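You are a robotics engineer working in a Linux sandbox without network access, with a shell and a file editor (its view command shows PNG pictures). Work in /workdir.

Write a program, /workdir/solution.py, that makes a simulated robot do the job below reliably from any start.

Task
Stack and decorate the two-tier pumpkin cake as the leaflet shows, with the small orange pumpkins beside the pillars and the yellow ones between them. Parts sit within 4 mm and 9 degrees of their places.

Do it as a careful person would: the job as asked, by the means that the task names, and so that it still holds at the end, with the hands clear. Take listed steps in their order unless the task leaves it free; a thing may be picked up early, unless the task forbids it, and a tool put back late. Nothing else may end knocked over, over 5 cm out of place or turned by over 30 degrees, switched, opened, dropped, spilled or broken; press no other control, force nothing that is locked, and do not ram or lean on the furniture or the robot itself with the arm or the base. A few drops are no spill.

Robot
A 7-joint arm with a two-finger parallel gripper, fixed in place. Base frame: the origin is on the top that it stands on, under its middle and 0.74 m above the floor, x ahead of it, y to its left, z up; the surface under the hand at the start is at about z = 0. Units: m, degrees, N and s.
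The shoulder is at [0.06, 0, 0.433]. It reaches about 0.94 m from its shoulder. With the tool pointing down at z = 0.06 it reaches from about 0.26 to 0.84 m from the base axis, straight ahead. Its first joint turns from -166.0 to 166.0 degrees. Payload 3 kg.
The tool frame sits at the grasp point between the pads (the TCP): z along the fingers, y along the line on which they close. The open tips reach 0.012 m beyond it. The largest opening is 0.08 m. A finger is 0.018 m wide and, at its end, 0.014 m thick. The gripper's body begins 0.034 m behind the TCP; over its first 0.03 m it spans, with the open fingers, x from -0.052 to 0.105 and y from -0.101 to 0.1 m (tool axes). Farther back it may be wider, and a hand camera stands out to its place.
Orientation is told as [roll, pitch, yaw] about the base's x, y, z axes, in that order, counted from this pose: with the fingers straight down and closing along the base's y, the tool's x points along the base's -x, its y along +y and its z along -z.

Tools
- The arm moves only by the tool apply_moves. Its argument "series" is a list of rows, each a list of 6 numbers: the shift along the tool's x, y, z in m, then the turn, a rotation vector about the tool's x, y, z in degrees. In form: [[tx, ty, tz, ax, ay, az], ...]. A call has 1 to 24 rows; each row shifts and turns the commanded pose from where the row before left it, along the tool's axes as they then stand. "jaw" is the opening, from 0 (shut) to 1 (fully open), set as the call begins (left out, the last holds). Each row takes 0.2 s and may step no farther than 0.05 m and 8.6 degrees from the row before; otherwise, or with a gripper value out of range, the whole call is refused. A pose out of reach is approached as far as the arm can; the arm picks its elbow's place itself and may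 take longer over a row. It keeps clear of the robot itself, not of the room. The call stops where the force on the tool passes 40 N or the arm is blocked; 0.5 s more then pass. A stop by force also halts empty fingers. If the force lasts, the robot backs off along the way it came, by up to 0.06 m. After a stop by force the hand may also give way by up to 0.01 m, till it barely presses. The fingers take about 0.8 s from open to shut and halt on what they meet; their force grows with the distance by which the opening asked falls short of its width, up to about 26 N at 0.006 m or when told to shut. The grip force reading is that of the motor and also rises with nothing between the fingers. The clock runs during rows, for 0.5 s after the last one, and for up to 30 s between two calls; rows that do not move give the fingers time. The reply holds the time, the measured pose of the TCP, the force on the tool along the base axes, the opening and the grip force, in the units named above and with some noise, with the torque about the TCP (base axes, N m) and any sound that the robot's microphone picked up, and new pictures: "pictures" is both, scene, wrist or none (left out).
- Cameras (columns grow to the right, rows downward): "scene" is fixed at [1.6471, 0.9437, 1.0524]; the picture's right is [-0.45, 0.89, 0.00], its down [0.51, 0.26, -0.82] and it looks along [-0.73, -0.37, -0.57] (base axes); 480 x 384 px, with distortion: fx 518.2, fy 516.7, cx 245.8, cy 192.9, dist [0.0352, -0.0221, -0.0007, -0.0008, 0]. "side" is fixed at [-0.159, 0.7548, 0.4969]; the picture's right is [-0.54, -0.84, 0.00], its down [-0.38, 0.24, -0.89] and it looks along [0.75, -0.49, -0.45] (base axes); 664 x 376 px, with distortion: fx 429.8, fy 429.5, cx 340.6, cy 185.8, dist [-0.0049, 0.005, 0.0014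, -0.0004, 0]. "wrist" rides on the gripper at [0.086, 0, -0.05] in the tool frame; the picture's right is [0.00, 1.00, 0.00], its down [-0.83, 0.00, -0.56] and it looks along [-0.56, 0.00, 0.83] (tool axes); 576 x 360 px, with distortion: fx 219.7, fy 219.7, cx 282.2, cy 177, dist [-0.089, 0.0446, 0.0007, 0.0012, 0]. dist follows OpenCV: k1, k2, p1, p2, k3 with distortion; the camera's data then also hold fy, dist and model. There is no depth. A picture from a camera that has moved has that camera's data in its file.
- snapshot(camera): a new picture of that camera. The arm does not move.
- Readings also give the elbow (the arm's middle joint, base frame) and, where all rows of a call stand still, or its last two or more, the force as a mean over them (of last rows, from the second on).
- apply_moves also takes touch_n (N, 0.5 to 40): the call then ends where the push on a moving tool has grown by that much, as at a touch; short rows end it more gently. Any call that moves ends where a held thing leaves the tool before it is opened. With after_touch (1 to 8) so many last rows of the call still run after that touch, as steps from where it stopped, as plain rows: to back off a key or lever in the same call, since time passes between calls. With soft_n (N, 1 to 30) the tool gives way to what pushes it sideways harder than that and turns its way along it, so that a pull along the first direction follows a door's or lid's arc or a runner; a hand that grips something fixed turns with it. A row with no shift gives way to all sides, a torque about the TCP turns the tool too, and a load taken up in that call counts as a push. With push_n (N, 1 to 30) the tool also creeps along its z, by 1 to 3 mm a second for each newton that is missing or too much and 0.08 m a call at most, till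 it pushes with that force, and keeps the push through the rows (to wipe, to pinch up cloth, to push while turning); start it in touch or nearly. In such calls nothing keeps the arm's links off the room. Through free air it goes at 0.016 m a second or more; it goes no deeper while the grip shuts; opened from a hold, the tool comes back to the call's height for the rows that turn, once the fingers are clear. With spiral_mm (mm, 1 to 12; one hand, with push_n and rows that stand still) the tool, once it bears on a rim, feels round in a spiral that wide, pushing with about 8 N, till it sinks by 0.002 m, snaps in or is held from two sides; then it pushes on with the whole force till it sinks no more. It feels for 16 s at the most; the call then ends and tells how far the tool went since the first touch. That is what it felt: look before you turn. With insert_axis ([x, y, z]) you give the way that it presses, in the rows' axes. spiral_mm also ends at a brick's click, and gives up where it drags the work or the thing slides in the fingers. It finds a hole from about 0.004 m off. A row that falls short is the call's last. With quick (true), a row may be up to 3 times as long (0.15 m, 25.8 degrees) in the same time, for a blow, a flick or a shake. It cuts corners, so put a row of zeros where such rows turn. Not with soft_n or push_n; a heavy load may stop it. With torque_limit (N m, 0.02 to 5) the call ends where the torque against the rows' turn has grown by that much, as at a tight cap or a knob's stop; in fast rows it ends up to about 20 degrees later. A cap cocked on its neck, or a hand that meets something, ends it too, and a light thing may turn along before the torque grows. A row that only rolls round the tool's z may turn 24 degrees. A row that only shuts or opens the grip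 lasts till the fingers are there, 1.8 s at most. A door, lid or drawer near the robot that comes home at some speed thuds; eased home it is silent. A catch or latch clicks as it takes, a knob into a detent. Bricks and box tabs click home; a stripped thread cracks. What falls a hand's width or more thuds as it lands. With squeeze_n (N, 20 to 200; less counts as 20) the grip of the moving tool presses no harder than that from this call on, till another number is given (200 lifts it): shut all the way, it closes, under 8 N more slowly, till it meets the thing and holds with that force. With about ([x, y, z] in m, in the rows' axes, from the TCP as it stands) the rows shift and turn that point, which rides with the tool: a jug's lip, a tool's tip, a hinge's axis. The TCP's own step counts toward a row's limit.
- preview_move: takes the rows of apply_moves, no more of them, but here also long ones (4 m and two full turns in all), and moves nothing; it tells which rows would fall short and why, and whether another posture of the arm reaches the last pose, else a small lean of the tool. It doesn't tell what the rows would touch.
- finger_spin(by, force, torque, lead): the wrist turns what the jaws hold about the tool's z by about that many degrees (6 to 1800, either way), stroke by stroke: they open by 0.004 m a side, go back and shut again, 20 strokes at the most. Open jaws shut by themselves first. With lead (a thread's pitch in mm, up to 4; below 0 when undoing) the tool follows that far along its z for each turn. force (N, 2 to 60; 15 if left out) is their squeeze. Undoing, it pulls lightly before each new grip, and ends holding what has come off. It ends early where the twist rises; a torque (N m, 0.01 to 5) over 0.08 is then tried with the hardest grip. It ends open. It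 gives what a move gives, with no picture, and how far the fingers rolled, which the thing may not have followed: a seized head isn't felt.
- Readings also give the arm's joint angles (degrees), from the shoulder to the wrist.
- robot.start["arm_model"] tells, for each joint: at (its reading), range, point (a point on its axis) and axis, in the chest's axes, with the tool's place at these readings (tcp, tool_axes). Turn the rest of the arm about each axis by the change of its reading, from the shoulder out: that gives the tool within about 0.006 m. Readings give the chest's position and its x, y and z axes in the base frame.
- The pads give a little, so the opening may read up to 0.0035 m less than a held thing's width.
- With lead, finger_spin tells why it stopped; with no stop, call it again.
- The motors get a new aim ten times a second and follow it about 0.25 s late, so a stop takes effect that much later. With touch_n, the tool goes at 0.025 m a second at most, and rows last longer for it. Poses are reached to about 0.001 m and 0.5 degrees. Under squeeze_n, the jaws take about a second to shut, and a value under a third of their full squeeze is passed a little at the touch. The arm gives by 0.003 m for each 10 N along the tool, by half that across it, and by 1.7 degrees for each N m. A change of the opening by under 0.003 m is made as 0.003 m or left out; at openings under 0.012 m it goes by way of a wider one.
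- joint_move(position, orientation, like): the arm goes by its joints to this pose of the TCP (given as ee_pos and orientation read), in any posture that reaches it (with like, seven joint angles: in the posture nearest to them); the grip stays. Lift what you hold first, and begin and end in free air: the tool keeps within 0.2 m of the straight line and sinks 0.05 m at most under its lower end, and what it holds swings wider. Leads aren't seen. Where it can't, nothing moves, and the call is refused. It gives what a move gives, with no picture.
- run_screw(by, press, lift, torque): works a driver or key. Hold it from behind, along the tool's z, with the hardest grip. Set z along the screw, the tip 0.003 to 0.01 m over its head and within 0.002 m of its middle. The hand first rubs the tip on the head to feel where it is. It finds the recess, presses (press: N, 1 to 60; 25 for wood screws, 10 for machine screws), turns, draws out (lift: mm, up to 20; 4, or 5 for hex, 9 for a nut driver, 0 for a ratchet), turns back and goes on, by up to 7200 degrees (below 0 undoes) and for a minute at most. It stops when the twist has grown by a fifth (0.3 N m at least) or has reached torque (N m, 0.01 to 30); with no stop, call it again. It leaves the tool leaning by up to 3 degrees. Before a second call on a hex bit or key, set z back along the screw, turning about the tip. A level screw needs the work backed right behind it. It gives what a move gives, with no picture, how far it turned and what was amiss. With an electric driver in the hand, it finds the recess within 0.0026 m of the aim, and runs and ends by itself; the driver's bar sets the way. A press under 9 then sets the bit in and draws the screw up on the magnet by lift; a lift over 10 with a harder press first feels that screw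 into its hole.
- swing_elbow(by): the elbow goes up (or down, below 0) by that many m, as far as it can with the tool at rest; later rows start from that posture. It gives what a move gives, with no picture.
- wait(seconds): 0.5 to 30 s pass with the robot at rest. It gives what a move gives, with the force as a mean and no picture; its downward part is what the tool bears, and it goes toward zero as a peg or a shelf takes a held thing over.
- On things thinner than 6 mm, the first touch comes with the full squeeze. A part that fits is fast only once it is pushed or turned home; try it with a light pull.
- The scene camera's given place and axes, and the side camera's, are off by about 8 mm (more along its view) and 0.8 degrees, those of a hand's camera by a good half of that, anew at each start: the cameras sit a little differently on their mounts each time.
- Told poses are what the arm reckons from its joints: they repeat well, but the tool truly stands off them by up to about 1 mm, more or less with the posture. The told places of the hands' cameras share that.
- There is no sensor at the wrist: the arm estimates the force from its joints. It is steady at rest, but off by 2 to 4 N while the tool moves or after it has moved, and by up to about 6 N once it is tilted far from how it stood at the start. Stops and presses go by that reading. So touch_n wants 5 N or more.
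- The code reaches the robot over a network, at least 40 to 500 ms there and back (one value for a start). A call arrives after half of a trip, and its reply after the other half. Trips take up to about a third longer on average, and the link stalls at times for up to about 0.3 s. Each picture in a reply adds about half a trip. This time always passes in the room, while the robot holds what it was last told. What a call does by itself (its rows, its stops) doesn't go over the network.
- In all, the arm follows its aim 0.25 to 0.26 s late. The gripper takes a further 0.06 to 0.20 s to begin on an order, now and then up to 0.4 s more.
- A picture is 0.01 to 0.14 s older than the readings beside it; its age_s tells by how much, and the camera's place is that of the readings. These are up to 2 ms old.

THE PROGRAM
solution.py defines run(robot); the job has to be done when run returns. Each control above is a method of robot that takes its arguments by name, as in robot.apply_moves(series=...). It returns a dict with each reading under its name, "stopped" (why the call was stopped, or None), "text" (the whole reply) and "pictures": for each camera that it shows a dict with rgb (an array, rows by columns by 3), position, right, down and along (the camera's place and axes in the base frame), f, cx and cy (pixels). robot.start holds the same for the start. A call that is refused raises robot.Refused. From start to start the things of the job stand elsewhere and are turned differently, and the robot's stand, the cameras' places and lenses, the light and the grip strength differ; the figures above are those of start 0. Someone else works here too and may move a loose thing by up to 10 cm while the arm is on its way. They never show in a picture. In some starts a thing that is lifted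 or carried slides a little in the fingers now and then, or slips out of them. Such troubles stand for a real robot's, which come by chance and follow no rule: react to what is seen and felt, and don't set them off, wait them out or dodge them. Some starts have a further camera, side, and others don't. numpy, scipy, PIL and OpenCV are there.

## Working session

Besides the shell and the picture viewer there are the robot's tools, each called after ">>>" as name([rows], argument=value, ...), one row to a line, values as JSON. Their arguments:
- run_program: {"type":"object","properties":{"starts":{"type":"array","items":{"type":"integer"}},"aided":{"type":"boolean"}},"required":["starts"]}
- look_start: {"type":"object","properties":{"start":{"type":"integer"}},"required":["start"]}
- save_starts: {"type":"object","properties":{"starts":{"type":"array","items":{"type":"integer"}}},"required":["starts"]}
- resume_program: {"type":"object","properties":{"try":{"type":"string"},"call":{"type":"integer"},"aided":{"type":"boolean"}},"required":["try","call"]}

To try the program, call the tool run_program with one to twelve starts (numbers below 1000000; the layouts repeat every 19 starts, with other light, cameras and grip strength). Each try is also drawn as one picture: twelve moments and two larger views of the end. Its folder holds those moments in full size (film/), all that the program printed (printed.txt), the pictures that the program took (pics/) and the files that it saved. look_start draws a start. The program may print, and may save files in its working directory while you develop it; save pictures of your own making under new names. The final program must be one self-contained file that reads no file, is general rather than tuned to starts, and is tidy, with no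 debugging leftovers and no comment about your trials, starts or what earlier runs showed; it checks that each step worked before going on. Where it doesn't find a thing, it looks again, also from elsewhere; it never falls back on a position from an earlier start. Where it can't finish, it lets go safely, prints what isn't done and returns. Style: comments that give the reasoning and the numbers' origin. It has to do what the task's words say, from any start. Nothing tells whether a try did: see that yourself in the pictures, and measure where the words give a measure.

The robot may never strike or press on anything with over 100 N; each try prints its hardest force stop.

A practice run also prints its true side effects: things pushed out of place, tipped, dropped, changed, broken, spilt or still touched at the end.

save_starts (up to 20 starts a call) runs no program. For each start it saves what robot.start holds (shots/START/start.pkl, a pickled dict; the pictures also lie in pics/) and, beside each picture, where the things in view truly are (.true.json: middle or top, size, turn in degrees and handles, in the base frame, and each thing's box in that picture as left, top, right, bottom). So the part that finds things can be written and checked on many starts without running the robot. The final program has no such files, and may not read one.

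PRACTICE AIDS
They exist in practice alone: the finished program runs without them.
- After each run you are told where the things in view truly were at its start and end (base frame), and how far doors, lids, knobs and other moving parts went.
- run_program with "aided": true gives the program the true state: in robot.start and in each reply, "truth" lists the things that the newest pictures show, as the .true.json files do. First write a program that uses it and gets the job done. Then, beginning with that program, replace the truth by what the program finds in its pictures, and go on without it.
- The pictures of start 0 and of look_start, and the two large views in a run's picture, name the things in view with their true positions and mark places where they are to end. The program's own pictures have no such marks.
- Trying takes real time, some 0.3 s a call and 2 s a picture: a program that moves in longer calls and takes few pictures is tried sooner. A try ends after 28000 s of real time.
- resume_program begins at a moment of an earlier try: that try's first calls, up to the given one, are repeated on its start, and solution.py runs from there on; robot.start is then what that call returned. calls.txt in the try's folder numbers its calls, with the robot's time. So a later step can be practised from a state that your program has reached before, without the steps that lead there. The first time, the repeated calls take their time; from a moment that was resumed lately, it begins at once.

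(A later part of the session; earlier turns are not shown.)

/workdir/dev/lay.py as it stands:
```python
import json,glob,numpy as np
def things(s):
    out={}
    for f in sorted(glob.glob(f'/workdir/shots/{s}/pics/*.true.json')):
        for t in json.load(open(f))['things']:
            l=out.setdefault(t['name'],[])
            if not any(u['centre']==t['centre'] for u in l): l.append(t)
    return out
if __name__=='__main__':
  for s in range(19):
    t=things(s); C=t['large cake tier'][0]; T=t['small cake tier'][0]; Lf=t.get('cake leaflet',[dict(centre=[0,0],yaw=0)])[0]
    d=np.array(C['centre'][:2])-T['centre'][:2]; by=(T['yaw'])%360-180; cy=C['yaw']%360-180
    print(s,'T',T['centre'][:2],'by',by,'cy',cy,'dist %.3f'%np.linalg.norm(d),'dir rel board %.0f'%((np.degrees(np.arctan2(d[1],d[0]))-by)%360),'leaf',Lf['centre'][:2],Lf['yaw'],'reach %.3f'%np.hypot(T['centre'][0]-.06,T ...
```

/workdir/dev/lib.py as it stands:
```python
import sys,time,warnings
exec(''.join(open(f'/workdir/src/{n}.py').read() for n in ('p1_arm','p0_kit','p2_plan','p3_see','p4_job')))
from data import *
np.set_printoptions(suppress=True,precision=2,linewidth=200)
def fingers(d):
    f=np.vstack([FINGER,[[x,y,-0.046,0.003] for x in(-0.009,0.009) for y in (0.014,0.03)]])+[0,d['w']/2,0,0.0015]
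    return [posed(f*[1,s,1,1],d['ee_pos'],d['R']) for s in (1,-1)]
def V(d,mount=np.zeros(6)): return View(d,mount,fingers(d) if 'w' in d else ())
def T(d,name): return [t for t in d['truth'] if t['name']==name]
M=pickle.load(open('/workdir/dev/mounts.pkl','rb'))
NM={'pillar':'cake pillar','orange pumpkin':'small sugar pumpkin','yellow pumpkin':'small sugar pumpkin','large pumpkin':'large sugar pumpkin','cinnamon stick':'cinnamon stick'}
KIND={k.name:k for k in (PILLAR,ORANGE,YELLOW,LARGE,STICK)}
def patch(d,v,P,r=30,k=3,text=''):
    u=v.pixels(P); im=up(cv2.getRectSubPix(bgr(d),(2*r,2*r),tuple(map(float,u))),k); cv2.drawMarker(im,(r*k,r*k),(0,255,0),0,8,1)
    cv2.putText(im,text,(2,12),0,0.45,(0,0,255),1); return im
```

```bash
cd /workdir; cat dev/debug.py; echo ------; cat dev/e3.py | head -150; echo -----; diff dev/e3.py dev/e.py; tail -30 runs/156_start29/all.txt | cut -c1-260
```

```text
# ---- development wrapper (not part of the final program)
import pickle, sys, time, traceback, warnings
np.set_printoptions(suppress=True, precision=1, linewidth=200)
_log = open('log.txt', 'w'); _all = open('all.txt', 'w'); _S = dict(n=0, calls=0, job=None, truth={})
def L(*a):
    j = _S['job']; print('%5.0f c%d' % (j.arm.reply['clock'], _S['calls']), *a, file=_log, flush=True)
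class _Counted:
    def __init__(s, r): s._r = r; s.start = r.start; s.Refused = r.Refused
    def __getattr__(s, n):
        f = getattr(s._r, n)
        def g(**k):
            r = f(**k); _S['calls'] += 1
            if n != 'snapshot': print(_S['calls'], n[:5], len(k.get('series', [])), 'jaw %.4f' % (k['jaw'] * .08) if 'jaw' in k else '', r['clock'], r['ee_pos'], r['orientation'], r['contact_force'], r['grip_width'], r['grip_force'], (r.get('stopped') or '')[:40], file=_all, flush=True)
            if r.get('stopped'): L('   STOP', n, r['stopped'][:70], r.get('contact_force'))
            for key in ('sound', 'sounds'):
                if r.get(key): L('   SOUND', r[key])
            return r
        return g
_pic = Arm.picture
def _picture(self):
    pic = _pic(self); f = sys._getframe(1); names = []
    while f: names.append(f.f_code.co_name); f = f.f_back
    tag = [n for n in names if n not in ('view', 'look_at', 'w', '<genexpr>', '<lambda>')][0].replace('_', '')
    j = _S['job']; d = dict(pic); del d['rgb']
    d.update(ee_pos=self.p, R=self.R, truth=self.reply.get('truth'), w=self.width, tag=tag, mount=j.mount, png=cv2.imencode('.png', pic['rgb'])[1],
             held=j.held and ((j.held.kind.name, j.held.tip, j.held.axis) if isinstance(j.held, Grip) else tuple(j.held)))
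    pickle.dump(d, open(f"s{_S['n']:03d}_{tag}.pkl", 'wb')); _S['n'] += 1; _S['now'] = d['truth'] or []
    for t in _S['now']:
        if t['name'] in ('large cake tier', 'cake leaflet', 'tier board', 'decoration board', 'small cake tier'):
            o = _S['truth'].get(t['name']); _S['truth'][t['name']] = t
            if o and t['name'] != 'small cake tier' and (np.abs(np.array(o['centre']) - t['centre']).max() > 0.0015 or abs(wrap(o['yaw'] - t['yaw'])) > 1.5):
                L('   CHANGE', t['name'], o['centre'], o['yaw'], '->', t['centre'], t['yaw'])
    return pic
Arm.picture = _picture
_NM = {'pillar': 'cake pillar', 'orange pumpkin': 'small sugar pumpkin', 'yellow pumpkin': 'small sugar pumpkin', 'large pumpkin': 'large sugar pumpkin', 'cinnamon stick': 'cinnamon stick'}
def _near(kind, p):
    c = [t for t in _S.get('now', []) if t['name'] == _NM[kind.name]]
    return min(c, key=lambda t: np.linalg.norm(np.array(t['centre']) - p)) if c else None
def _inhand(j):
    g = j.held; k = g.kind; m = j.arm.p + j.arm.R @ (g.tip + g.axis * (k.top - k.foot) / 2); t = _near(k, m)
    return t and (j.arm.R.T @ (t['centre'] - m) * 1e3, t['tilt'])
def _tier(j):
    t = _S['truth'].get('small cake tier'); return t and (t['centre'], t['yaw'], t['tilt'])
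def _placed(j, r, place):
    h = j.table.cake.hole(place) if place.ring else at_height(j.table.cake.middle, 0.2); t = _near(place.kind, h)
    return t and ((t['centre'] - h)[:2] * 1e3, t['foot_top_z'], t['tilt'])
_after = dict(
    glance=lambda j, r: (j.table.cake, j.table.leaflet), overview=lambda j, r: (j.table.cake.middle * 1e3, j.table.leaflet.middle * 1e3, [len(p) for p in j.table.patches]),
    calibrate=lambda j, r: (j.mount * 1e3, j.table.cake.middle * 1e3, round(j.table.cake.yaw, 1)), locate_cake=lambda j, r: (j.table.cake.middle * 1e3, round(j.table.cake.yaw, 1)),
    look_at_boards=lambda j, r: ([k.name for k in j.missing()], len(j.table.waiting), j.table.tier is not None, 'pics', _S['n']),
    pick=lambda j, r, k: (k.name, j.arm.width, np.round(j.arm.q)), come_over=lambda j, r, p: (_inhand(j), np.round(j.arm.q)), enters=lambda j, r, *a: r or None or 'MISS',
    set_in=_placed, measure_tier=lambda j, r: ((j.table.tier - j.table.board.middle) * 1e3, round(j.table.board.yaw, 1), _tier(j)),
    sight_held_tier=lambda j, r: (j.held.middle * 1e3, j.held.axis * 57.3, round(j.held.offset), j.arm.width, j.arm.squeeze, _tier(j), np.round(j.arm.q)),
    stack_tier=lambda j, r: _tier(j), put_back=lambda j, r: '', back_off=lambda j, r: '')
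def _wrap(name, after):
    f = getattr(Job, name)
    def w(self, *a, **k):
        try: r = f(self, *a, **k)
        except Trouble as e:
            if not getattr(e, 'told', 0): e.told = 1; L('TROUBLE in', name, e, 'pic', _S['n'] - 1); print('TROUBLE', name, e)
            raise
        try: s = after(self, r, *a)
        except Exception as e: s = repr(e)
        if s is not True: L(name, *(s if isinstance(s, tuple) else [s]))
        return r
    setattr(Job, name, w)
for _n, _a in _after.items():
    if hasattr(Job, _n): _wrap(_n, _a)
def run(robot):
    _S['job'] = job = Job(_Counted(robot)); t0 = time.process_time()
    job.run(); L('END cpu %.0f' % (time.process_time() - t0))
for _n in ('PILLAR', 'ORANGE', 'YELLOW', 'LARGE', 'STICK'): _S[globals()[_n].name] = _n
Kind.__repr__ = lambda k: _S[k.name]
def _save(name):
    f = getattr(Job, name)
    def w(self, *a):
        with np.printoptions(precision=7, threshold=99999, suppress=True):
            open(f"state{_S['calls']:03d}_{name}.txt", 'w').write(repr(dict(table=vars(self.table), mount=self.mount, calibrated=self.calibrated, held=self.held, origin=self.origin)))
        return f(self, *a)
    setattr(Job, name, w)
for _n in ('add_part', 'stack_tier', 'take_tier', 'set_in', 'survey', 'sight_held_tier'): _save(_n)
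def restore(robot, text):
    _S['job'] = job = Job(_Counted(robot)); s = eval(text, dict(globals(), array=np.array))
    vars(job.table).update(s.pop('table')); vars(job).update(s); return job
def tr(robot, name='small cake tier'):
    for c in ('wrist', 'scene'):
        o = [t for t in robot.snapshot(camera=c)['truth'] if t['name'] == name]
        if o: return o[0]
------
def tier_rep(job,base,az):
    arm=job.arm; e=heading(az)
    def rep(tag):
        pic=arm.picture(); t=[t for t in arm.reply['truth'] if t['name']=='small cake tier'][0]
        a=np.radians(t['tilt']); e=unit(at_height(-arm.R[:,2],0)); ax=np.cos(a)*UP-np.sin(a)*e; c=t['centre']-0.021*ax
        f=fit_tier(View(pic,job.mount,[posed(b,arm.p,arm.R) for b in finger_balls(arm.width)]),c,ax,squashed=max(0,1-arm.width/0.054))
        if f: c,ax=f[:2]
        print(tag,'' if f else 'nofit','tilt %.1f roll %.1f yaw %d'%(np.degrees(np.arcsin(-ax@e)),np.degrees(np.arcsin(ax@np.cross(UP,e))),t['yaw']),arm.R.T@(c-arm.p)*1e3,'%.1f/%.1f'%(arm.width*1e3,arm.squeeze),'S' if arm.reply['stopped'] else '',flush=True)
        return (arm.R.T@(c-arm.p))[2]
    return rep
def trials(robot,cases,lift=True):
    global SANDWICH
    job=restore(robot,STATE); arm=job.arm; table=job.table
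    base=[table.board.middle]; rep=tier_rep(job,base,0)
    job.check_hold=lambda: None
    best=job.planner.best; cache={}
    def cbest(ways,ob,least=0.001):
        if least!=0.0005: return best(ways,ob,least)
        if not cache: cache[0]=best(ways,ob,least)
        return cache[0]
    job.planner.best=cbest
    def st(): return '%.1f/%.1f%s'%(arm.width*1e3,arm.squeeze,'S' if arm.reply['stopped'] else '')
    for case in cases:
        SCOOP[-1]=(0.047,case[1]/1e3,case[2]); SANDWICH=case[0]/1e3
        try: journey,poses=job.scoop_tier()
        except Trouble: return
        base[0]=table.board.middle
        o=[case,'over %.1f'%((table.tier-table.board.middle)@heading(journey.azimuth)*1e3)]
        arm.move(*poses[len(SCOOP)],jaw=SANDWICH/.08,squeeze_n=20); o.append(st()); time.sleep(2.5); arm.reply=job.robot.apply_moves(series=[[0.0]*6]); o.append(st())
        print(*o,end=' '); depth=rep('')
        if lift and depth<0.046:
            o=[]; job.held=WELL_HELD._replace(offset=journey.offset)
            for pose in poses[len(SCOOP)+1:-1]: arm.move(*pose,step=0.004,turn=1.5); o.append(st())
            arm.stay(8); o.append(st())
            rep('    '+' '.join(o))
            job.go(*poses[len(SCOOP)+1],step=0.005); job.go(*poses[len(SCOOP)],step=0.003,turn=1.5)
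        job.held=None; arm.jaws(0.08,squeeze_n=200)
        for pose in poses[len(SCOOP)-1::-1]: job.go(*pose,step=0.005 if pose is not poses[0] else 0.02,turn=2)
def bench(robot):
    job=restore(robot,STATE); arm=job.arm; table=job.table
    base=[table.cake.middle]; rep=tier_rep(job,base,0); job.check_hold=lambda: None
    def st(): return '%.1f/%.1f%s'%(arm.width*1e3,arm.squeeze,'S'+arm.reply['stopped'][15] if arm.reply['stopped'] else '')
    pillar=min(table.cake.yaw+np.array([0,120,240]),key=lambda a:abs(wrap(a-150)))
    P=stack_poses(WELL_HELD._replace(middle=np.array([0,-0.028,0.040]),axis=turned('x',3)@[0,1,0]),table.cake,pillar)
    def enter():
        arm.jaws(0.08); job.travel(job.plan([Way(0,[P[-1]],[hand_balls(0.08)])],table.obstacles(),'x'))
        job.go(*P[-2]); job.follow(lambda: arm.align(*P[-3]))
        for i in range(len(P)-4,len(LOWER)-2,-1): job.go(*P[i],step=0.003,turn=1.5)
    def call(rows,**k):
        t=arm.reply['clock']; arm.reply=job.robot.apply_moves(series=rows,**k); return '%.1f:'%(arm.reply['clock']-t)+st()
    return job,arm,P,rep,st,enter,call
def pedestal(robot,cases,scoops=3):
    job=restore(robot,STATE); arm=job.arm; table=job.table; job.check_hold=lambda: None; Z=[0.0]*6
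    best=job.planner.best; cache={}
    def cbest(ways,ob,least=0.001):
        if least!=0.0005: return best(ways,ob,least)
        if not cache: cache[0]=best(ways,ob,least)
        return cache[0]
    job.planner.best=cbest
    def st(): return '%.1f/%.1f%s'%(arm.width*1e3,arm.squeeze,'S' if arm.reply['stopped'] else '')
    def call(rows,**k): arm.reply=job.robot.apply_moves(series=rows,**k); return st()
    def depth():
        t=tr(job.robot); return (arm.R.T@(t['centre']-arm.p))[2]*1e3
    cases=list(cases); less=0
    for s in range(scoops):
        try: journey,poses=job.scoop_tier()
        except Trouble: return
        job.go(*poses[len(SCOOP)])
        while cases:
            w,sq=cases.pop(0); print('%g,%d'%(w-less,sq),call([Z],jaw=(w-less)/80,squeeze_n=sq),call([Z]),end=' '); f=arm.squeeze; d=depth(); print('d%.0f'%d,end=' | ')
            call([Z],jaw=1,squeeze_n=200)
            if f<3: less+=4
            if d>42 or less>4: break
        print()
        for pose in poses[len(SCOOP)-1::-1]: job.go(*pose,step=0.005 if pose is not poses[0] else 0.02,turn=2)
        if not cases or less>4: return
def at_part(robot,kind):
    job=restore(robot,STATE); arm=job.arm; table=job.table
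    spot=[s for k,s in table.waiting if k is kind][0]
    way=job.planner.best(pick_ways(kind,spot),table.obstacles(skip=spot)); arm.jaws(kind.opening); job.travel(way)
    f=find_parts(job.view(),kind,grid(spot,0.006,0.003),1); poses=[(p+f[0][1]-spot,R) for p,R in way.poses]
    job.go(*poses[1]); job.go(*poses[2],step=0.008)
    def call(rows,**k): arm.reply=job.robot.apply_moves(series=rows,**k); return '%.0f%s'%(arm.squeeze,'S' if arm.reply['stopped'] else '')
    return job,arm,call
def laws(robot,cases,n=5):
    job=restore(robot,STATE); arm=job.arm; table=job.table; Z=[0.0]*6
    def call(rows,**k): arm.reply=job.robot.apply_moves(series=rows,**k); return '%.0f%s'%(arm.squeeze,'S' if arm.reply['stopped'] else '')
    for kind,ws in cases:
        way,spot=[(w,s) for w,s in ((job.planner.best(pick_ways(kind,s),table.obstacles(skip=s)),s) for k,s in table.waiting if k is kind) if w][0]
        arm.jaws(kind.opening); job.travel(way)
        f=find_parts(job.view(),kind,grid(spot,0.006,0.003),1); poses=[(p+f[0][1]-spot,R) for p,R in way.poses]
        job.go(*poses[1]); job.go(*poses[2],step=0.008)
        for w in ws:
            o=[]
            for i in range(n):
                call([Z],jaw=(w+12+i)/80,squeeze_n=200); o.append(call([Z],jaw=w/80)+','+call([Z]*3))
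            print(w,'%.1f'%(arm.width*1e3),*o)
        arm.jaws(kind.opening); job.go(*poses[0])
def stairs(robot,plans,n=8):
    job,arm,P,rep,st,enter,call=bench(robot); Z=[0.0]*6
    def c(rows,**k): arm.reply=job.robot.apply_moves(series=rows,**k); return '%.1f/%.0f%s'%(arm.width*1e3,arm.squeeze,'S' if arm.reply['stopped'] else '')
    enter(); less=0
    for plan in plans:
        print(plan)
        for i in range(n):
            c([Z],jaw=1,squeeze_n=200); o=[]
            for w in plan:
                w,sq=w if isinstance(w,tuple) else (w,200)
                o.append(c([Z],jaw=(w-less)/80,squeeze_n=sq)); arm.wait(1.0)
            o.append(c([Z])); print(' '.join(o),end=' | ' if i%2==0 else '\n',flush=True)
            if arm.squeeze<3.6:
                less+=round(5.7-arm.squeeze); print('DENT',less)
                if less>9: return
def cage(robot,cases,over=0.010,reach=0.047):
    global OVERHANG
    OVERHANG=over; SCOOP[4:]=[(reach,0.0508,27.5),(reach+0.0003,0.058,22),(reach,0.061,19.5)]
    job=restore(robot,STATE); arm=job.arm; table=job.table
    rep=tier_rep(job,None,0); job.check_hold=lambda: None
    best=job.planner.best; cache={}
    def cbest(ways,ob,least=0.001):
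        if least!=0.0005: return best(ways,ob,least)
        if not cache: cache[0]=best(ways,ob,least)
        return cache[0]
    job.planner.best=cbest
    def st(): return '%.1f/%.1f%s'%(arm.width*1e3,arm.squeeze,'S' if arm.reply['stopped'] else '')
    for w in cases:
        try: journey,poses=job.scoop_tier()
        except Trouble: return
        job.go(*poses[len(SCOOP)]); arm.jaws(w/1e3); a=st(); arm.wait(1)
        rep('%g over %.1f %s'%(w,(table.tier-table.board.middle)@heading(journey.azimuth)*1e3,a))
        job.held=WELL_HELD._replace(offset=journey.offset); az=journey.azimuth; p=poses[len(SCOOP)][0]
        for pose in poses[len(SCOOP)+1:-1]: job.go(*pose,step=0.004,turn=1.5)
        if rep('   14')>0.06: return
        job.go(p+0.07*UP,sideways(az,0),step=0.006,turn=2); rep('    0')
        job.go(p+0.03*UP,sideways(az,14),step=0.006,turn=2); job.go(p+0.025*UP,sideways(az,20),step=0.006,turn=2); arm.wait(3)
        if rep('   20')>0.06: return
        job.go(*poses[len(SCOOP)+1],step=0.005); job.go(*poses[len(SCOOP)],step=0.003,turn=1.5)
        job.held=None; arm.jaws(0.08,squeeze_n=200)
        for pose in poses[len(SCOOP)-1::-1]: job.go(*pose,step=0.005 if pose is not poses[0] else 0.02,turn=2)
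def scan(robot,plans,n=12):
    job,arm,P,rep,st,enter,call=bench(robot); Z=[0.0]*6
    def c(rows,**k): arm.reply=job.robot.apply_moves(series=rows,**k); return '%.1f%s'%(arm.width*1e3,'S' if arm.reply['stopped'] else '')
    enter(); less=0; ref=None
    for w,sq in plans:
        print(w,sq,end=': ')
        for i in range(n):
            c([Z],jaw=1,squeeze_n=200); a=c([Z],jaw=(w-less)/80,squeeze_n=sq); arm.wait(1.0); F=[]
            for k in range(3): c([Z]); F.append(arm.squeeze)
            h=arm.width*1e3+np.mean(F)/0.75; ref=ref or h
            print('%s>%.1f/%.1f'%(a,arm.width*1e3,np.mean(F)),end=' ',flush=True)
-----
154a155,178
> def run(robot):
>     _S['job']=job=Job(_Counted(robot)); arm=job.arm; table=job.table; Z=[0.0]*6
>     def c(rows,**k): arm.reply=job.robot.apply_moves(series=rows,**k); return '%.1f/%.1f%s'%(arm.width*1e3,arm.squeeze,'S' if arm.reply['stopped'] else '')
>     def T(f):
>         t=arm.reply['clock']; f(); return arm.reply['clock']-t
>     ws=[]; d=[]; lat=[]
>     for i in range(10):
>         d.append(T(lambda:c([Z],jaw=(30+i*0.77+20*(i%2))/80))); ws.append(arm.width*1e3); lat.append(T(lambda:c([Z])))
>     q=min(np.arange(0.15,0.5,0.002)[::-1],key=lambda q:np.abs(wrap(np.array(ws),q)).mean()/q**0.5)
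>     print('lat %.2f jaw %.2f q %.2f'%(np.median(lat)-0.7,np.median(d)-np.median(lat),q),end=' ')
>     job.glance(); job.survey(); kind=ORANGE
>     way,spot=[(w,s) for w,s in ((job.planner.best(pick_ways(kind,s),table.obstacles(skip=s)),s) for k,s in table.waiting if k is kind) if w][0]
>     arm.jaws(kind.opening); job.travel(way)
>     f=find_parts(job.view(),kind,grid(spot,0.006,0.003),1); poses=[(p+f[0][1]-spot,R) for p,R in way.poses]
>     job.go(*poses[1]); job.go(*poses[2],step=0.008)
>     for w in (0,21,17): c([Z],jaw=w/80); print(w,c([Z]),end=' '); c([Z],jaw=0.5)
>     job.go(*poses[0]); print(); job.check_hold=lambda: None
>     for ws in ((51,51),(51,51),(46,46)):
>         try: journey,poses=job.scoop_tier()
>         except Trouble: return
>         job.go(*poses[len(SCOOP)])
>         for w in ws:
>             a=c([Z],jaw=w/80); arm.wait(1); print('%s>%s'%(a,c([Z])),end=' '); c([Z],jaw=1)
>         for pose in poses[len(SCOOP)-1::-1]: job.go(*pose,step=0.005 if pose is not poses[0] else 0.02,turn=2)
56 joint 0  91.3 [0.7954, 0.2637, 0.1581] [0.1, -11.8, 33.3] [0.6, -1.5, 0.4] 0.0163 0.1 
57 apply 9  93.7 [0.795, 0.2639, 0.108] [0.1, -11.8, 33.4] [0.1, -0.2, 0.1] 0.0163 0.1 
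58 apply 9  96.1 [0.7809, 0.2549, 0.1086] [0.1, -11.8, 33.4] [1.0, -0.2, 0.9] 0.0163 0.3 
59 apply 1  96.8 [0.7874, 0.2593, 0.1078] [0.1, -11.7, 33.4] [-0.1, -1.4, -0.9] 0.0163 0.0 
60 apply 3  98.1 [0.7947, 0.2638, 0.1575] [0.1, -11.9, 33.4] [0.6, 0.1, 0.2] 0.0163 0.1 
61 apply 3 jaw 0.0800 99.9 [0.7949, 0.2638, 0.1576] [0.0, -11.9, 33.4] [0.7, 0.1, 0.4] 0.0798 0.0 
62 joint 0  101.9 [0.7693, 0.2585, 0.2394] [0.1, 12.8, -15.1] [0.4, -1.1, -1.4] 0.0798 0.0 
63 apply 1  102.7 [0.7693, 0.2582, 0.2392] [0.1, 12.9, -15.0] [0.4, -1.1, -1.4] 0.0798 0.0 
64 joint 0  106.8 [0.6844, 0.1894, 0.1952] [53.9, 0.1, -55.4] [0.2, -1.4, -3.0] 0.0798 0.0 
65 apply 17  110.8 [0.6842, 0.1905, 0.0947] [53.9, 0.1, -55.4] [0.3, -2.6, -1.0] 0.0798 0.0 
66 apply 1  111.6 [0.6839, 0.1892, 0.0947] [53.9, 0.1, -55.4] [0.8, -2.7, -1.7] 0.0798 0.0 
67 apply 1  112.4 [0.6844, 0.1902, 0.0958] [53.9, 0.1, -55.4] [1.2, -2.3, -2.2] 0.0798 0.1 
68 apply 1  113.2 [0.6843, 0.1901, 0.0956] [53.9, 0.1, -55.4] [1.2, -2.2, -2.2] 0.0798 0.0 
69 apply 6  115.1 [0.7, 0.2003, 0.0812] [56.2, 0.0, -55.3] [0.2, -1.9, -2.1] 0.0798 0.0 
70 apply 3  116.3 [0.7086, 0.2057, 0.0818] [59.2, 0.1, -55.3] [0.2, -0.8, -2.8] 0.0798 0.0 
71 apply 2  117.3 [0.7147, 0.2101, 0.0825] [60.8, 0.2, -55.3] [0.0, -1.6, -1.6] 0.0798 0.0 
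72 apply 3  118.5 [0.7192, 0.2129, 0.0849] [62.3, 0.2, -55.3] [0.0, -1.6, -3.3] 0.08 0.2 
73 apply 6  120.3 [0.7176, 0.2117, 0.0935] [67.9, 0.2, -55.4] [0.4, -2.6, -4.4] 0.08 0.1 
74 apply 1  121.1 [0.7176, 0.2119, 0.097] [70.6, 0.1, -55.3] [0.4, -2.8, -4.1] 0.08 0.2 
75 apply 1 jaw 0.0510 122.3 [0.7177, 0.2121, 0.0969] [70.7, 0.1, -55.3] [1.5, -2.2, -3.1] 0.0513 0.9 
76 wait 0  123.9 [0.7177, 0.212, 0.0968] [70.7, 0.1, -55.3] [1.4, -2.2, -3.0] 0.0513 1.7 
77 apply 1  124.7 [0.7177, 0.212, 0.0968] [70.7, 0.1, -55.3] [1.5, -2.3, -3.1] 0.0513 1.8 
78 apply 1 jaw 0.0800 125.9 [0.7199, 0.2137, 0.1053] [71.1, 0.1, -55.2] [-2.1, -1.4, 15.9] 0.0774 0.1 
79 apply 1 jaw 0.0510 127.1 [0.7185, 0.2122, 0.0966] [70.6, -0.1, -55.8] [0.4, -2.3, -3.9] 0.0504 1.7 stopped in row 1: the held thing left th
80 wait 0  128.7 [0.7186, 0.2123, 0.0966] [70.6, -0.1, -55.8] [-0.2, -2.8, -3.4] 0.0504 1.5 
81 apply 1  129.6 [0.7186, 0.2123, 0.0965] [70.6, -0.1, -55.8] [-0.1, -2.7, -3.5] 0.0504 1.8 
82 apply 1 jaw 0.0800 130.8 [0.7208, 0.2139, 0.1058] [71.1, 0.0, -55.7] [-1.6, -2.2, 15.5] 0.0772 0.1 
83 apply 2  131.8 [0.722, 0.2147, 0.1052] [69.2, -0.1, -55.5] [1.2, -0.5, 18.8] 0.0767 0.2 
84 apply 3  133.0 [0.7258, 0.2172, 0.1034] [64.0, 0.0, -55.6] [1.9, 1.4, 31.0] 0.075 0.1 
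85 apply 2  134.2 [0.7133, 0.2093, 0.0793] [60.8, 0.5, -55.7] [1.1, -1.7, -2.4] 0.08 0.1 stopped in row 2: the force on the tool 
```

```bash
cd /workdir/runs; for d in 14[3-9]_* 15[0-6]_*; do echo "== $d"; cut -c1-330 $d/printed.txt | head -14; done 2>/dev/null | head -150
```

```text
== 143_start11
15 15.2 2,2 1,0 0,0 0,0 0,0 0,0 0,0 0,0 0,0 0,0 0,0 0,0 0,0 0,0
14.5 15.2 40S,40 38,40S 39,41S 13,40S 14,13 18,17 17,17 17,17 17,17 17,17 17,17 17,17 16,17 17,17
14 15.2 17,18 17,17 17,17 17,18 17,17 17,17 17,18 17,18 17,17 17,17 18,17 17,17 17,17 17,17
13 15.0 18,17 17,17 18,18 17,17 18,17 17,18 17,17 18,18 17,17 18,18 17,18 17,17 18,18 17,17
11 14.8 27,26 29,30 26,26 26,26 29,29 26,26 27,27 30,29 29,29 27,26 27,26 30,30 30,30 26,27
== 144_start0
15 15.1/1,15.1/0 15.1/0,15.1/0 15.1/0,15.1/0 15.1/0,15.1/0 15.1/0,15.1/0
14 14.8/18,14.8/18 14.8/18,14.8/19 14.8/18,14.8/18 14.8/18,14.8/18 14.8/18,14.8/18
13 14.8/18,14.8/18 14.8/19,14.8/19 14.8/18,14.8/19 14.8/18,14.8/19 14.8/19,14.8/19
12 14.8/18,14.8/18 14.8/19,14.8/18 14.8/18,14.8/18 14.8/19,14.8/18 14.8/19,14.8/18
43 44.3/4,44.3/3 43.9/10,43.9/6 43.9/5,43.9/5 43.9/6,43.9/5 43.9/10,43.9/5
42 43.9/8,43.9/7 43.9/8,43.9/7 43.9/8,43.9/8 43.9/8,43.9/7 43.9/8,43.9/8
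41 43.6/12,43.6/12 43.6/12,43.6/13 43.6/10,43.6/10 43.9/10,43.6/10 43.6/9,43.6/10
40 43.6/15,43.6/14 43.6/15,43.6/15 43.6/15,43.6/14 43.6/15,43.6/15 43.6/14,43.6/14
== 145_start2
52 52.4/1.2,52.4/1.4 52.4/1.9,52.4/2.0 52.4/1.6,52.4/1.7 52.4/1.6,52.4/1.4
51 51.3/2.1,51.3/1.9 51.3/2.4,51.3/1.7 51.7/2.4,51.3/1.9 51.7/2.8,51.3/2.0
50 50.7/2.2,50.3/2.8 50.7/3.1,50.7/2.2 50.7/3.0,50.3/2.5 50.7/2.5,50.7/2.5
44 45.6/6.6,45.6/6.3 45.6/5.8,45.6/5.9 45.6/7.1,45.6/6.6 45.6/6.3,45.6/5.9
45 46.2/5.6,46.2/5.7 46.6/5.2,46.2/4.8 46.6/6.1,46.6/5.3 46.6/5.5,46.2/5.4
46 47.3/4.9,47.3/4.8 47.3/4.6,47.3/4.1 47.3/4.3,47.3/4.4 47.3/4.8,47.3/4.5
47 47.9/4.1,47.9/3.6 47.9/3.8,47.9/2.9 47.9/4.0,47.9/3.9 47.9/3.6,47.9/4.0
48 49.0/3.9,49.0/3.6 49.0/3.7,49.0/3.5 49.0/3.2,49.0/3.7 49.0/3.0,49.0/3.3
49 49.6/3.3,49.6/2.8 49.6/3.5,49.6/2.3 49.6/3.4,49.6/3.0 49.6/2.8,49.6/3.1
  tilt 22.8 roll 0.3 yaw -177 [ -0.2 -28.7  43.1] 49.6/3.0 
== 146_start11
base 49.6/2S 49.6/2S 51.2/2 49.6/3S 51.2/2
sq20 50.6/2S 50.8/2S 50.2/2S 50.4/2S 50.8/2S
sq30 50.8/1S 49.8/2S 50.0/2S 49.4/3S 50.0/3
sq40 49.6/2S 50.0/2S 50.0/2S 49.8/2S 49.6/2S
from55 49.6/2S 51.2/2 49.2/2S 51.6/2S 50.2/1S
from60 50.8/2S 50.4/2S 50.8/2S 50.4/2S 50.8/2S
shake 50.0/1S 49.6/2S 51.2/1S 49.6/2S 51.2/2S
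rise 50.0/2S 49.8/2S 49.8/1S 50.4/1S 50.2/2S
pitch-4 50.0/2S 51.2/2S 51.2/2S 51.2/2S 50.6/1S
pitch4 51.0/2S 49.6/7S 50.8/1 51.2/0 51.0/0
base 50.8/0 50.8/0 50.8/0 50.8/0 50.8/0
 nofit tilt 53.0 roll -0.0 yaw -159 [-41.2 -49.9  40. ] 50.8/0.1 
== 147_start11
24 24.6 42,41S 4,4 4,4 4,5 4,4
23 24.4 8,8 13,12 12,13 12,12 12,12
22 24.2 16,17 18,18 17,17 16,17 16,16
44 44.4 0,0 0,0 0,0 0,0 0,0
43 43.6 41S,41 4,4 4,4 4,4 5,4
42 43.2 8,8 11,12 11,11 11,11 11,11
41 43.2 16,16 16,16 16,16 16,16 16,16
== 148_start2
14 15.6 18,18 18,18 18,18 18,18
13 15.6 18,18 19,18 19,18 19,18
12 15.6 19,18 18,18 18,19 19,18
10 15.3 23,24 24,24 24,24 24,24
8 15.3 24,24 24,24 25,24 25,24
24 24.8 4,4 4,4 3,4 4,4
23 24.5 7,7 7,7 7,7 8,8
22 24.1 10,11 10,11 11,10 10,11
43 43.5 35S,34 4,4 3,4 4,4
42 43.5 7,6 5,4 7,8 4,4
41 43.2 10,10 11,10 11,10 10,11
38 42.8 22,22 22,22 22,22 23,22
== 149_start2
43 43.5/2,43.5/2 42.5/35S,42.5/35 43.5/3,43.5/3 42.8/35S,42.5/35 43.5/2,43.5/3 42.8/35,42.5/35S 43.2/3,43.2/3 43.5/1,43.5/0
42 43.2/5,43.2/4 42.8/15,43.2/4 42.8/14,43.2/5 43.2/4,43.2/4 43.2/5,43.2/4 43.2/4,43.2/4 42.8/14,43.2/4 43.2/4,43.2/5
41 43.2/6,43.2/6 43.2/7,43.2/7 43.2/7,43.2/8 43.2/11,43.2/10 43.2/7,43.2/8 43.2/8,43.2/7 43.2/8,43.2/8 43.2/8,43.2/8
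40 42.8/15,42.8/15 42.8/14,42.8/15 43.2/14,43.2/14 43.2/15,43.2/15 42.8/15,42.8/15 42.8/14,42.8/14 42.8/15,42.8/15 42.8/15,42.8/14
== 150_start2
Traceback (most recent call last):
  File "solution.py", line 1937, in run
    print(w,'%.2f..%.2f'%(rs[0]['clock']-t,rs[-1]['clock']-t),*['%.1f/%.0f'%(r['grip_width']*1e3,r['grip_force']) for r in rs],flush=True)
                                           ~~~~~~^^^^^^^^^
KeyError: 'clock'
== 151_start2
43 80 43.5/2,2 43.5/1,2 43.5/2,1 43.5/2,2 43.5/2,2 43.5/1,1
43 70 42.5/35S,35 43.2/3,3 42.8/35,34 43.9/4,5 43.9/4,4 43.9/3,4
43 60 43.9/4,3 43.9/4,3 43.5/3,4 43.5/3,4 43.5/4,4 43.5/3,4
43 50 42.5/35S,35 43.9/4,4 43.5/4,4 43.5/4,4 43.5/3,3 43.5/3,3
42 80 43.2/5,5 43.2/5,5 43.2/4,4 43.2/6,5 43.2/5,5 43.2/5,5
42 70 43.2/4,5 43.2/5,5 42.8/14,4 43.2/5,4 43.2/4,4 43.2/4,4
42 60 42.8/15,5 42.8/14,5 43.2/7,7 43.2/4,4 43.2/14,4 43.2/8,7
42 50 42.8/14,4 43.2/14,8 43.2/5,5 43.2/4,5 43.5/4,4 43.2/5,4
40 80 42.8/15,14 42.8/14,15 42.8/15,14 43.2/14,14 43.2/15,15 43.2/15,14
40 70 43.2/14,14 43.2/14,14 43.2/14,14 43.2/15,15 43.2/15,15 43.2/15,14
40 60 43.2/15,14 43.2/15,14 43.2/14,14 42.8/14,14 42.8/15,15 43.2/14,14
40 50 42.8/15,14 43.2/14,14 43.2/14,14 43.2/14,14 43.2/14,15 42.8/15,15
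== 152_start11
(51, 45)
50.6/2S 46.0/7 46.0/6 | 50.4/2S 44.8/0S 45.2/2
DENT 3
46.2/3 40.8/7S 40.8/6 | 48.0/1 41.2/6S 41.2/5
48.4/1 41.2/6S 41.2/5 | 47.8/0 41.2/5S 41.2/5
48.2/1 42.2/0S 42.2/3 | DENT 6
45.2/1 32.8/17S 39.6/10
45.0/0 36.8/5S 39.2/2 | DENT 10
== 153_start11
50 over 9.6 48.4/3.0S  tilt 18.6 roll -0.1 yaw -169 [  0.2 -26.8  38.4] 48.4/2.6 
   14  tilt 15.5 roll 0.2 yaw -169 [  0.2 -28.   38.3] 48.8/3.7 
    0  tilt 2.1 roll 0.1 yaw -168 [  0.  -28.1  38. ] 48.8/4.5 
   20  tilt 22.3 roll 0.0 yaw -170 [  0.1 -28.8  38.4] 48.8/4.0 
51 over 9.4 50.2/1.1S  tilt 18.4 roll 0.3 yaw -167 [  0.8 -26.5  39.3] 50.2/1.0 
   14  tilt 33.4 roll -0.1 yaw -170 [  0.7 -38.2  39.4] 50.0/0.4 
    0  tilt 21.0 roll 1.1 yaw -170 [   0.6 -128.2   91.3] 49.8/0.1 
   20  tilt 21.0 roll 1.1 yaw -170 [ -0.1 -47.1 114.3] 49.8/0.1 
== 154_start11
50 200: 48.6S>48.6/3.2 50.2>50.2/2.3 48.2S>48.2/3.9 43.0S>49.8/1.5 49.0S>48.8/1.6 DENT 2
45.8S>48.0/1.8 47.4S>47.2/1.9 47.6S>47.4/2.4 46.8S>46.4/2.4 48.0>48.0/1.7 
49 200: 45.6S>45.6/3.1 46.6S>46.6/2.5 47.2>47.2/1.7 45.6S>45.6/2.7 DENT 4
45.4>45.4/3.0 43.6S>43.4/5.1 45.6S>44.4/2.1 DENT 6
41.4S>41.2/4.2 41.8S>41.8/3.8 41.8S>41.6/3.9 
48 20: 41.6S>41.6/3.7 42.4>41.8/3.4 41.8S>41.8/3.5 42.0S>42.0/3.5 42.2>41.8/3.2 41.6S>41.6/3.8 41.6S>41.6/3.9 42.2>42.2/3.2 41.8S>41.8/3.6 41.8S>41.8/3.6 
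48 200: 41.6S>41.6/4.0 40.4S>40.2/5.6 40.6S>40.4/5.2 40.4S>40.4/5.4 40.4S>40.4/5.6 40.4S>40.4/5.4 42.8S>42.2/2.6 37.8S>42.4/2.2 DENT 8
== 155_start11
47 20: 47.2S>47.2/4.8 46.8S>46.8/5.0 47.2>47.2/4.6 47.8>47.2/4.6 46.8S>47.0/4.4 47.2>47.2/4.4 46.6S>46.6/4.9 47.2S>47.2/2.1 DENT 4
43.4>43.4/5.5 41.2>43.2/2.0 DENT 8
== 156_start19
lat 0.40 jaw 0.40 q 0.20 0 23.9/38.7 21 24.2/19.2 17 23.9/38.8 
51.5/1.1>51.2/1.1 51.5/2.3>51.2/1.2 51.5/1.3>51.2/1.5 51.5/1.9>51.5/0.8 47.1/4.5>46.8/4.5 47.1/3.8>47.1/3.4 
== 156_start20
lat 0.20 jaw 0.30 q 0.31 0 23.9/25.8 21 24.2/15.4 17 23.9/25.8 
49.3/2.7S>51.2/1.4 44.6/7.6S>51.2/2.1 49.9/2.7S>50.5/1.3 51.2/1.5>51.2/1.3S 45.9/5.8>46.2/2.0S 44.6/2.4S>44.3/3.1 
== 156_start22
lat 0.10 jaw 0.25 q 0.38 0 23.9/35.5 21 24.3/12.1 17 23.9/31.0 
51.3/1.7>51.3/1.5 51.3/1.8>51.3/1.5 51.7/2.2>51.3/1.3 51.7/1.4>51.3/1.3 47.1/4.1>47.1/3.3 47.1/3.7>47.1/3.7 
== 156_start23
lat 0.45 jaw 0.25 q 0.15 0 23.7/35.6 21 24.0/21.2 17 23.7/35.6 
48.3/3.5S>49.5/2.0 49.5/3.4S>49.2/2.3 48.6/3.2S>49.8/1.9 48.6/2.4S>50.4/2.0 45.0/5.5S>45.0/4.8 44.1/5.4S>45.6/4.0 
== 156_start25
lat 0.20 jaw 0.35 q 0.35 0 24.1/21.1 21 24.5/9.6 17 24.1/21.0 
51.8/1.9>51.4/1.1 51.4/1.3S>51.4/0.8 51.4/1.4>51.4/1.8 51.4/1.7>51.1/1.4 46.9/2.5>46.9/3.8 47.6/3.2>47.6/3.3 
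== 156_start26
lat 0.40 jaw 0.40 q 0.35 0 24.1/22.2 21 24.1/14.6 17 24.1/23.1 
49.3/2.3S>50.8/1.2 49.0/4.0S>51.4/1.0 49.0/2.9S>52.2/0.8S 49.3/2.7S>50.0/1.9 40.9/10.7S>45.8/2.7 44.8/4.4S>44.4/3.9 
== 156_start27
lat 0.10 jaw 0.30 q 0.31 0 23.9/28.3 21 24.1/15.7 17 23.9/27.4 
49.2/1.9S>44.8/7.9 50.7/0.2S>50.9/1.6 44.6/8.8S>51.1/1.2 44.6/9.5S>50.9/1.3 41.4/14.2S>46.4/1.6 44.6/4.0S>44.3/3.2 
== 156_start29
lat 0.10 jaw 0.40 q 0.18 0 23.9/31.6 21 24.3/15.1 17 23.9/31.5 
51.3/0.9>51.3/1.8 50.4/1.7S>50.4/1.8 Traceback (most recent call last):
  File "<frozen runpy>", line 203, in _run_module_as_main
  File "<frozen runpy>", line 88, in _run_code
  File "solution.py", line 1808, in run
    for pose in poses[len(SCOOP)-1::-1]: job.go(*pose,step=0.005 if pose is not poses[0] else 0.02,turn=2)
                                         ~~~~~~^^^^^^^^^^^^^^^^^^^^^^^^^^^^^^^^^^^^^^^^^^^^^^^^^^^^^^^^^^^
  File "solution.py", line 1127, in go
    self.follow(lambda: self.arm.move(p, R, **options))
```

```bash
cd /workdir; cat dev/ed.py; echo ----; cat dev/w.py | head -50; echo ----; cat dev/t4.py | head -60; ls dev
```

```text
class Ed:
    def __init__(s,n): s.p=f'/workdir/src/{n}.py'; s.s=open(s.p).read()
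    def __call__(s,a,b):
        assert s.s.count(a)==1,(s.s.count(a),a)
        s.s=s.s.replace(a,b); open(s.p,'w').write(s.s)
    def between(s,a,b,new):
        i=s.s.index(a); j=s.s.index(b,i) if b else len(s.s); s.s=s.s[:i]+new+s.s[j:]; open(s.p,'w').write(s.s)
----
import sys; sys.path.insert(0,'/workdir/dev')
from lib import *
from lay import things
class Rb: pass
def world(s,done=True):
    t=things(s); rb=Rb(); rb.start=start(s); arm=Arm(rb); pl=Planner(arm); w=Table()
    C=t.get('large cake tier',[dict(centre=[0.474,-0.184,0],yaw=135)])[0]; cy=C['yaw']-180
    w.cake=Disc(at_height(C['centre'],0),wrap(cy+30)); T=t['small cake tier'][0]; w.tier=at_height(T['centre'],0); w.board=Pose(w.tier,wrap(T['yaw']-90))
    for n,k in (('cake pillar',PILLAR),('small sugar pumpkin',ORANGE)): w.holders+=[(k,at_height(u['centre'],0)) for u in t[n]]
    for n,k in (('large sugar pumpkin',LARGE),('cinnamon stick',STICK)): w.waiting+=[(k,at_height(u['centre'],0)) for u in t[n]]
    w.filled=set(PLACES)
    L=t.get('cake leaflet',[dict(centre=w.cake.middle+0.28*heading(cy-90),yaw=cy+180)])[0]; yaw=L['yaw']+90
    w.leaflet=Pose(at_height(L['centre'],0)-0.078*heading(yaw),yaw)
    return w,pl
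def state(f,s):
    rb=Rb(); rb.start=start(s); pl=Planner(Arm(rb)); d=eval(open(f).read(),dict(globals(),array=np.array)); w=Table(); vars(w).update(d['table']); return w,pl
def why(ob,balls):
    best=(9,)
    for i in range(len(ob.drums)):
        o=Obstacles(floor=-9); o.drums=ob.drums[i:i+1]; o.boxes=[]; g=o.gap(balls)
        if g<best[0]: best=(g,'r%.0f'%(ob.drums[i][2]*1e3),o)
    for i in range(len(ob.boxes)):
        o=Obstacles(floor=-9); o.boxes=ob.boxes[i:i+1]; g=o.gap(balls)
        if g<best[0]: best=(g,'box',o)
    g=(balls[:,2]-balls[:,3]).min()-ob.floor
    return '%3.0f%-4s'%(best[0]*1e3,best[1])+'f%3.0f'%(g*1e3)
----
import sys,time; sys.path.insert(0,'/workdir/dev')
from w import *
exec(open('/workdir/dev/pin.py').read())
F=np.diag([-1.,-1,1])
for s in map(int,sys.argv[1:]):
    w,pl=world(s); ob=w.obstacles(skip=w.board.middle,floor=-0.02); o=[]
    for rel in (40,45,50,55,60,65):
        az=w.board.yaw+rel; T=w.board.middle; d=0.022
        P=[rim_pose(T,az,d,0,.08,-0.005,27),rim_pose(T,az,d,17,.004,0.016)]
        seeds=[pl.kin.seeds(*p)[0]+[0,0,0,0,0,0,180] for p in P]; P=[(p,R@F) for p,R in P]
        g=min(ob.gap(posed(hand_balls(0.08),*p)) for p in P)
        qs=[pl.kin.inverse(*p,sd) for p,sd in zip(P,seeds)]
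        if any(q is None for q in qs): o.append('%3.0f  noik  '%(g*1e3)); continue
        o.append('%3.0f %3.0f m%2.0f'%(g*1e3,min(pl.arm_gap(q,ob) for q in qs)*1e3,min(map(pl.kin.margin,qs)))); qq=qs[1]
    print('%2d'%s,'|'.join(o),'%d'%(w.board.yaw%360),np.round(qq),flush=True)
_state.py
a.png
all_scene.png
all_side.png
all_wrist.png
b.png
ba.py
base.py
body.py
c.png
data.py
debug.py
e.py
e0.py
e1.py
e2.py
e3.py
ed.py
flat.py
job_truth.py
lay.py
lib.py
lib0.py
mk.sh
mkr.sh
mont.py
mounts.pkl
offl.py
ov.py
p4_pinch.py
pin.py
plan0.py
pr.sh
reach.py
rect.py
ser.py
show.py
sq.py
t.py
t2.py
t3.py
t4.py
tier_t.py
w.py
```

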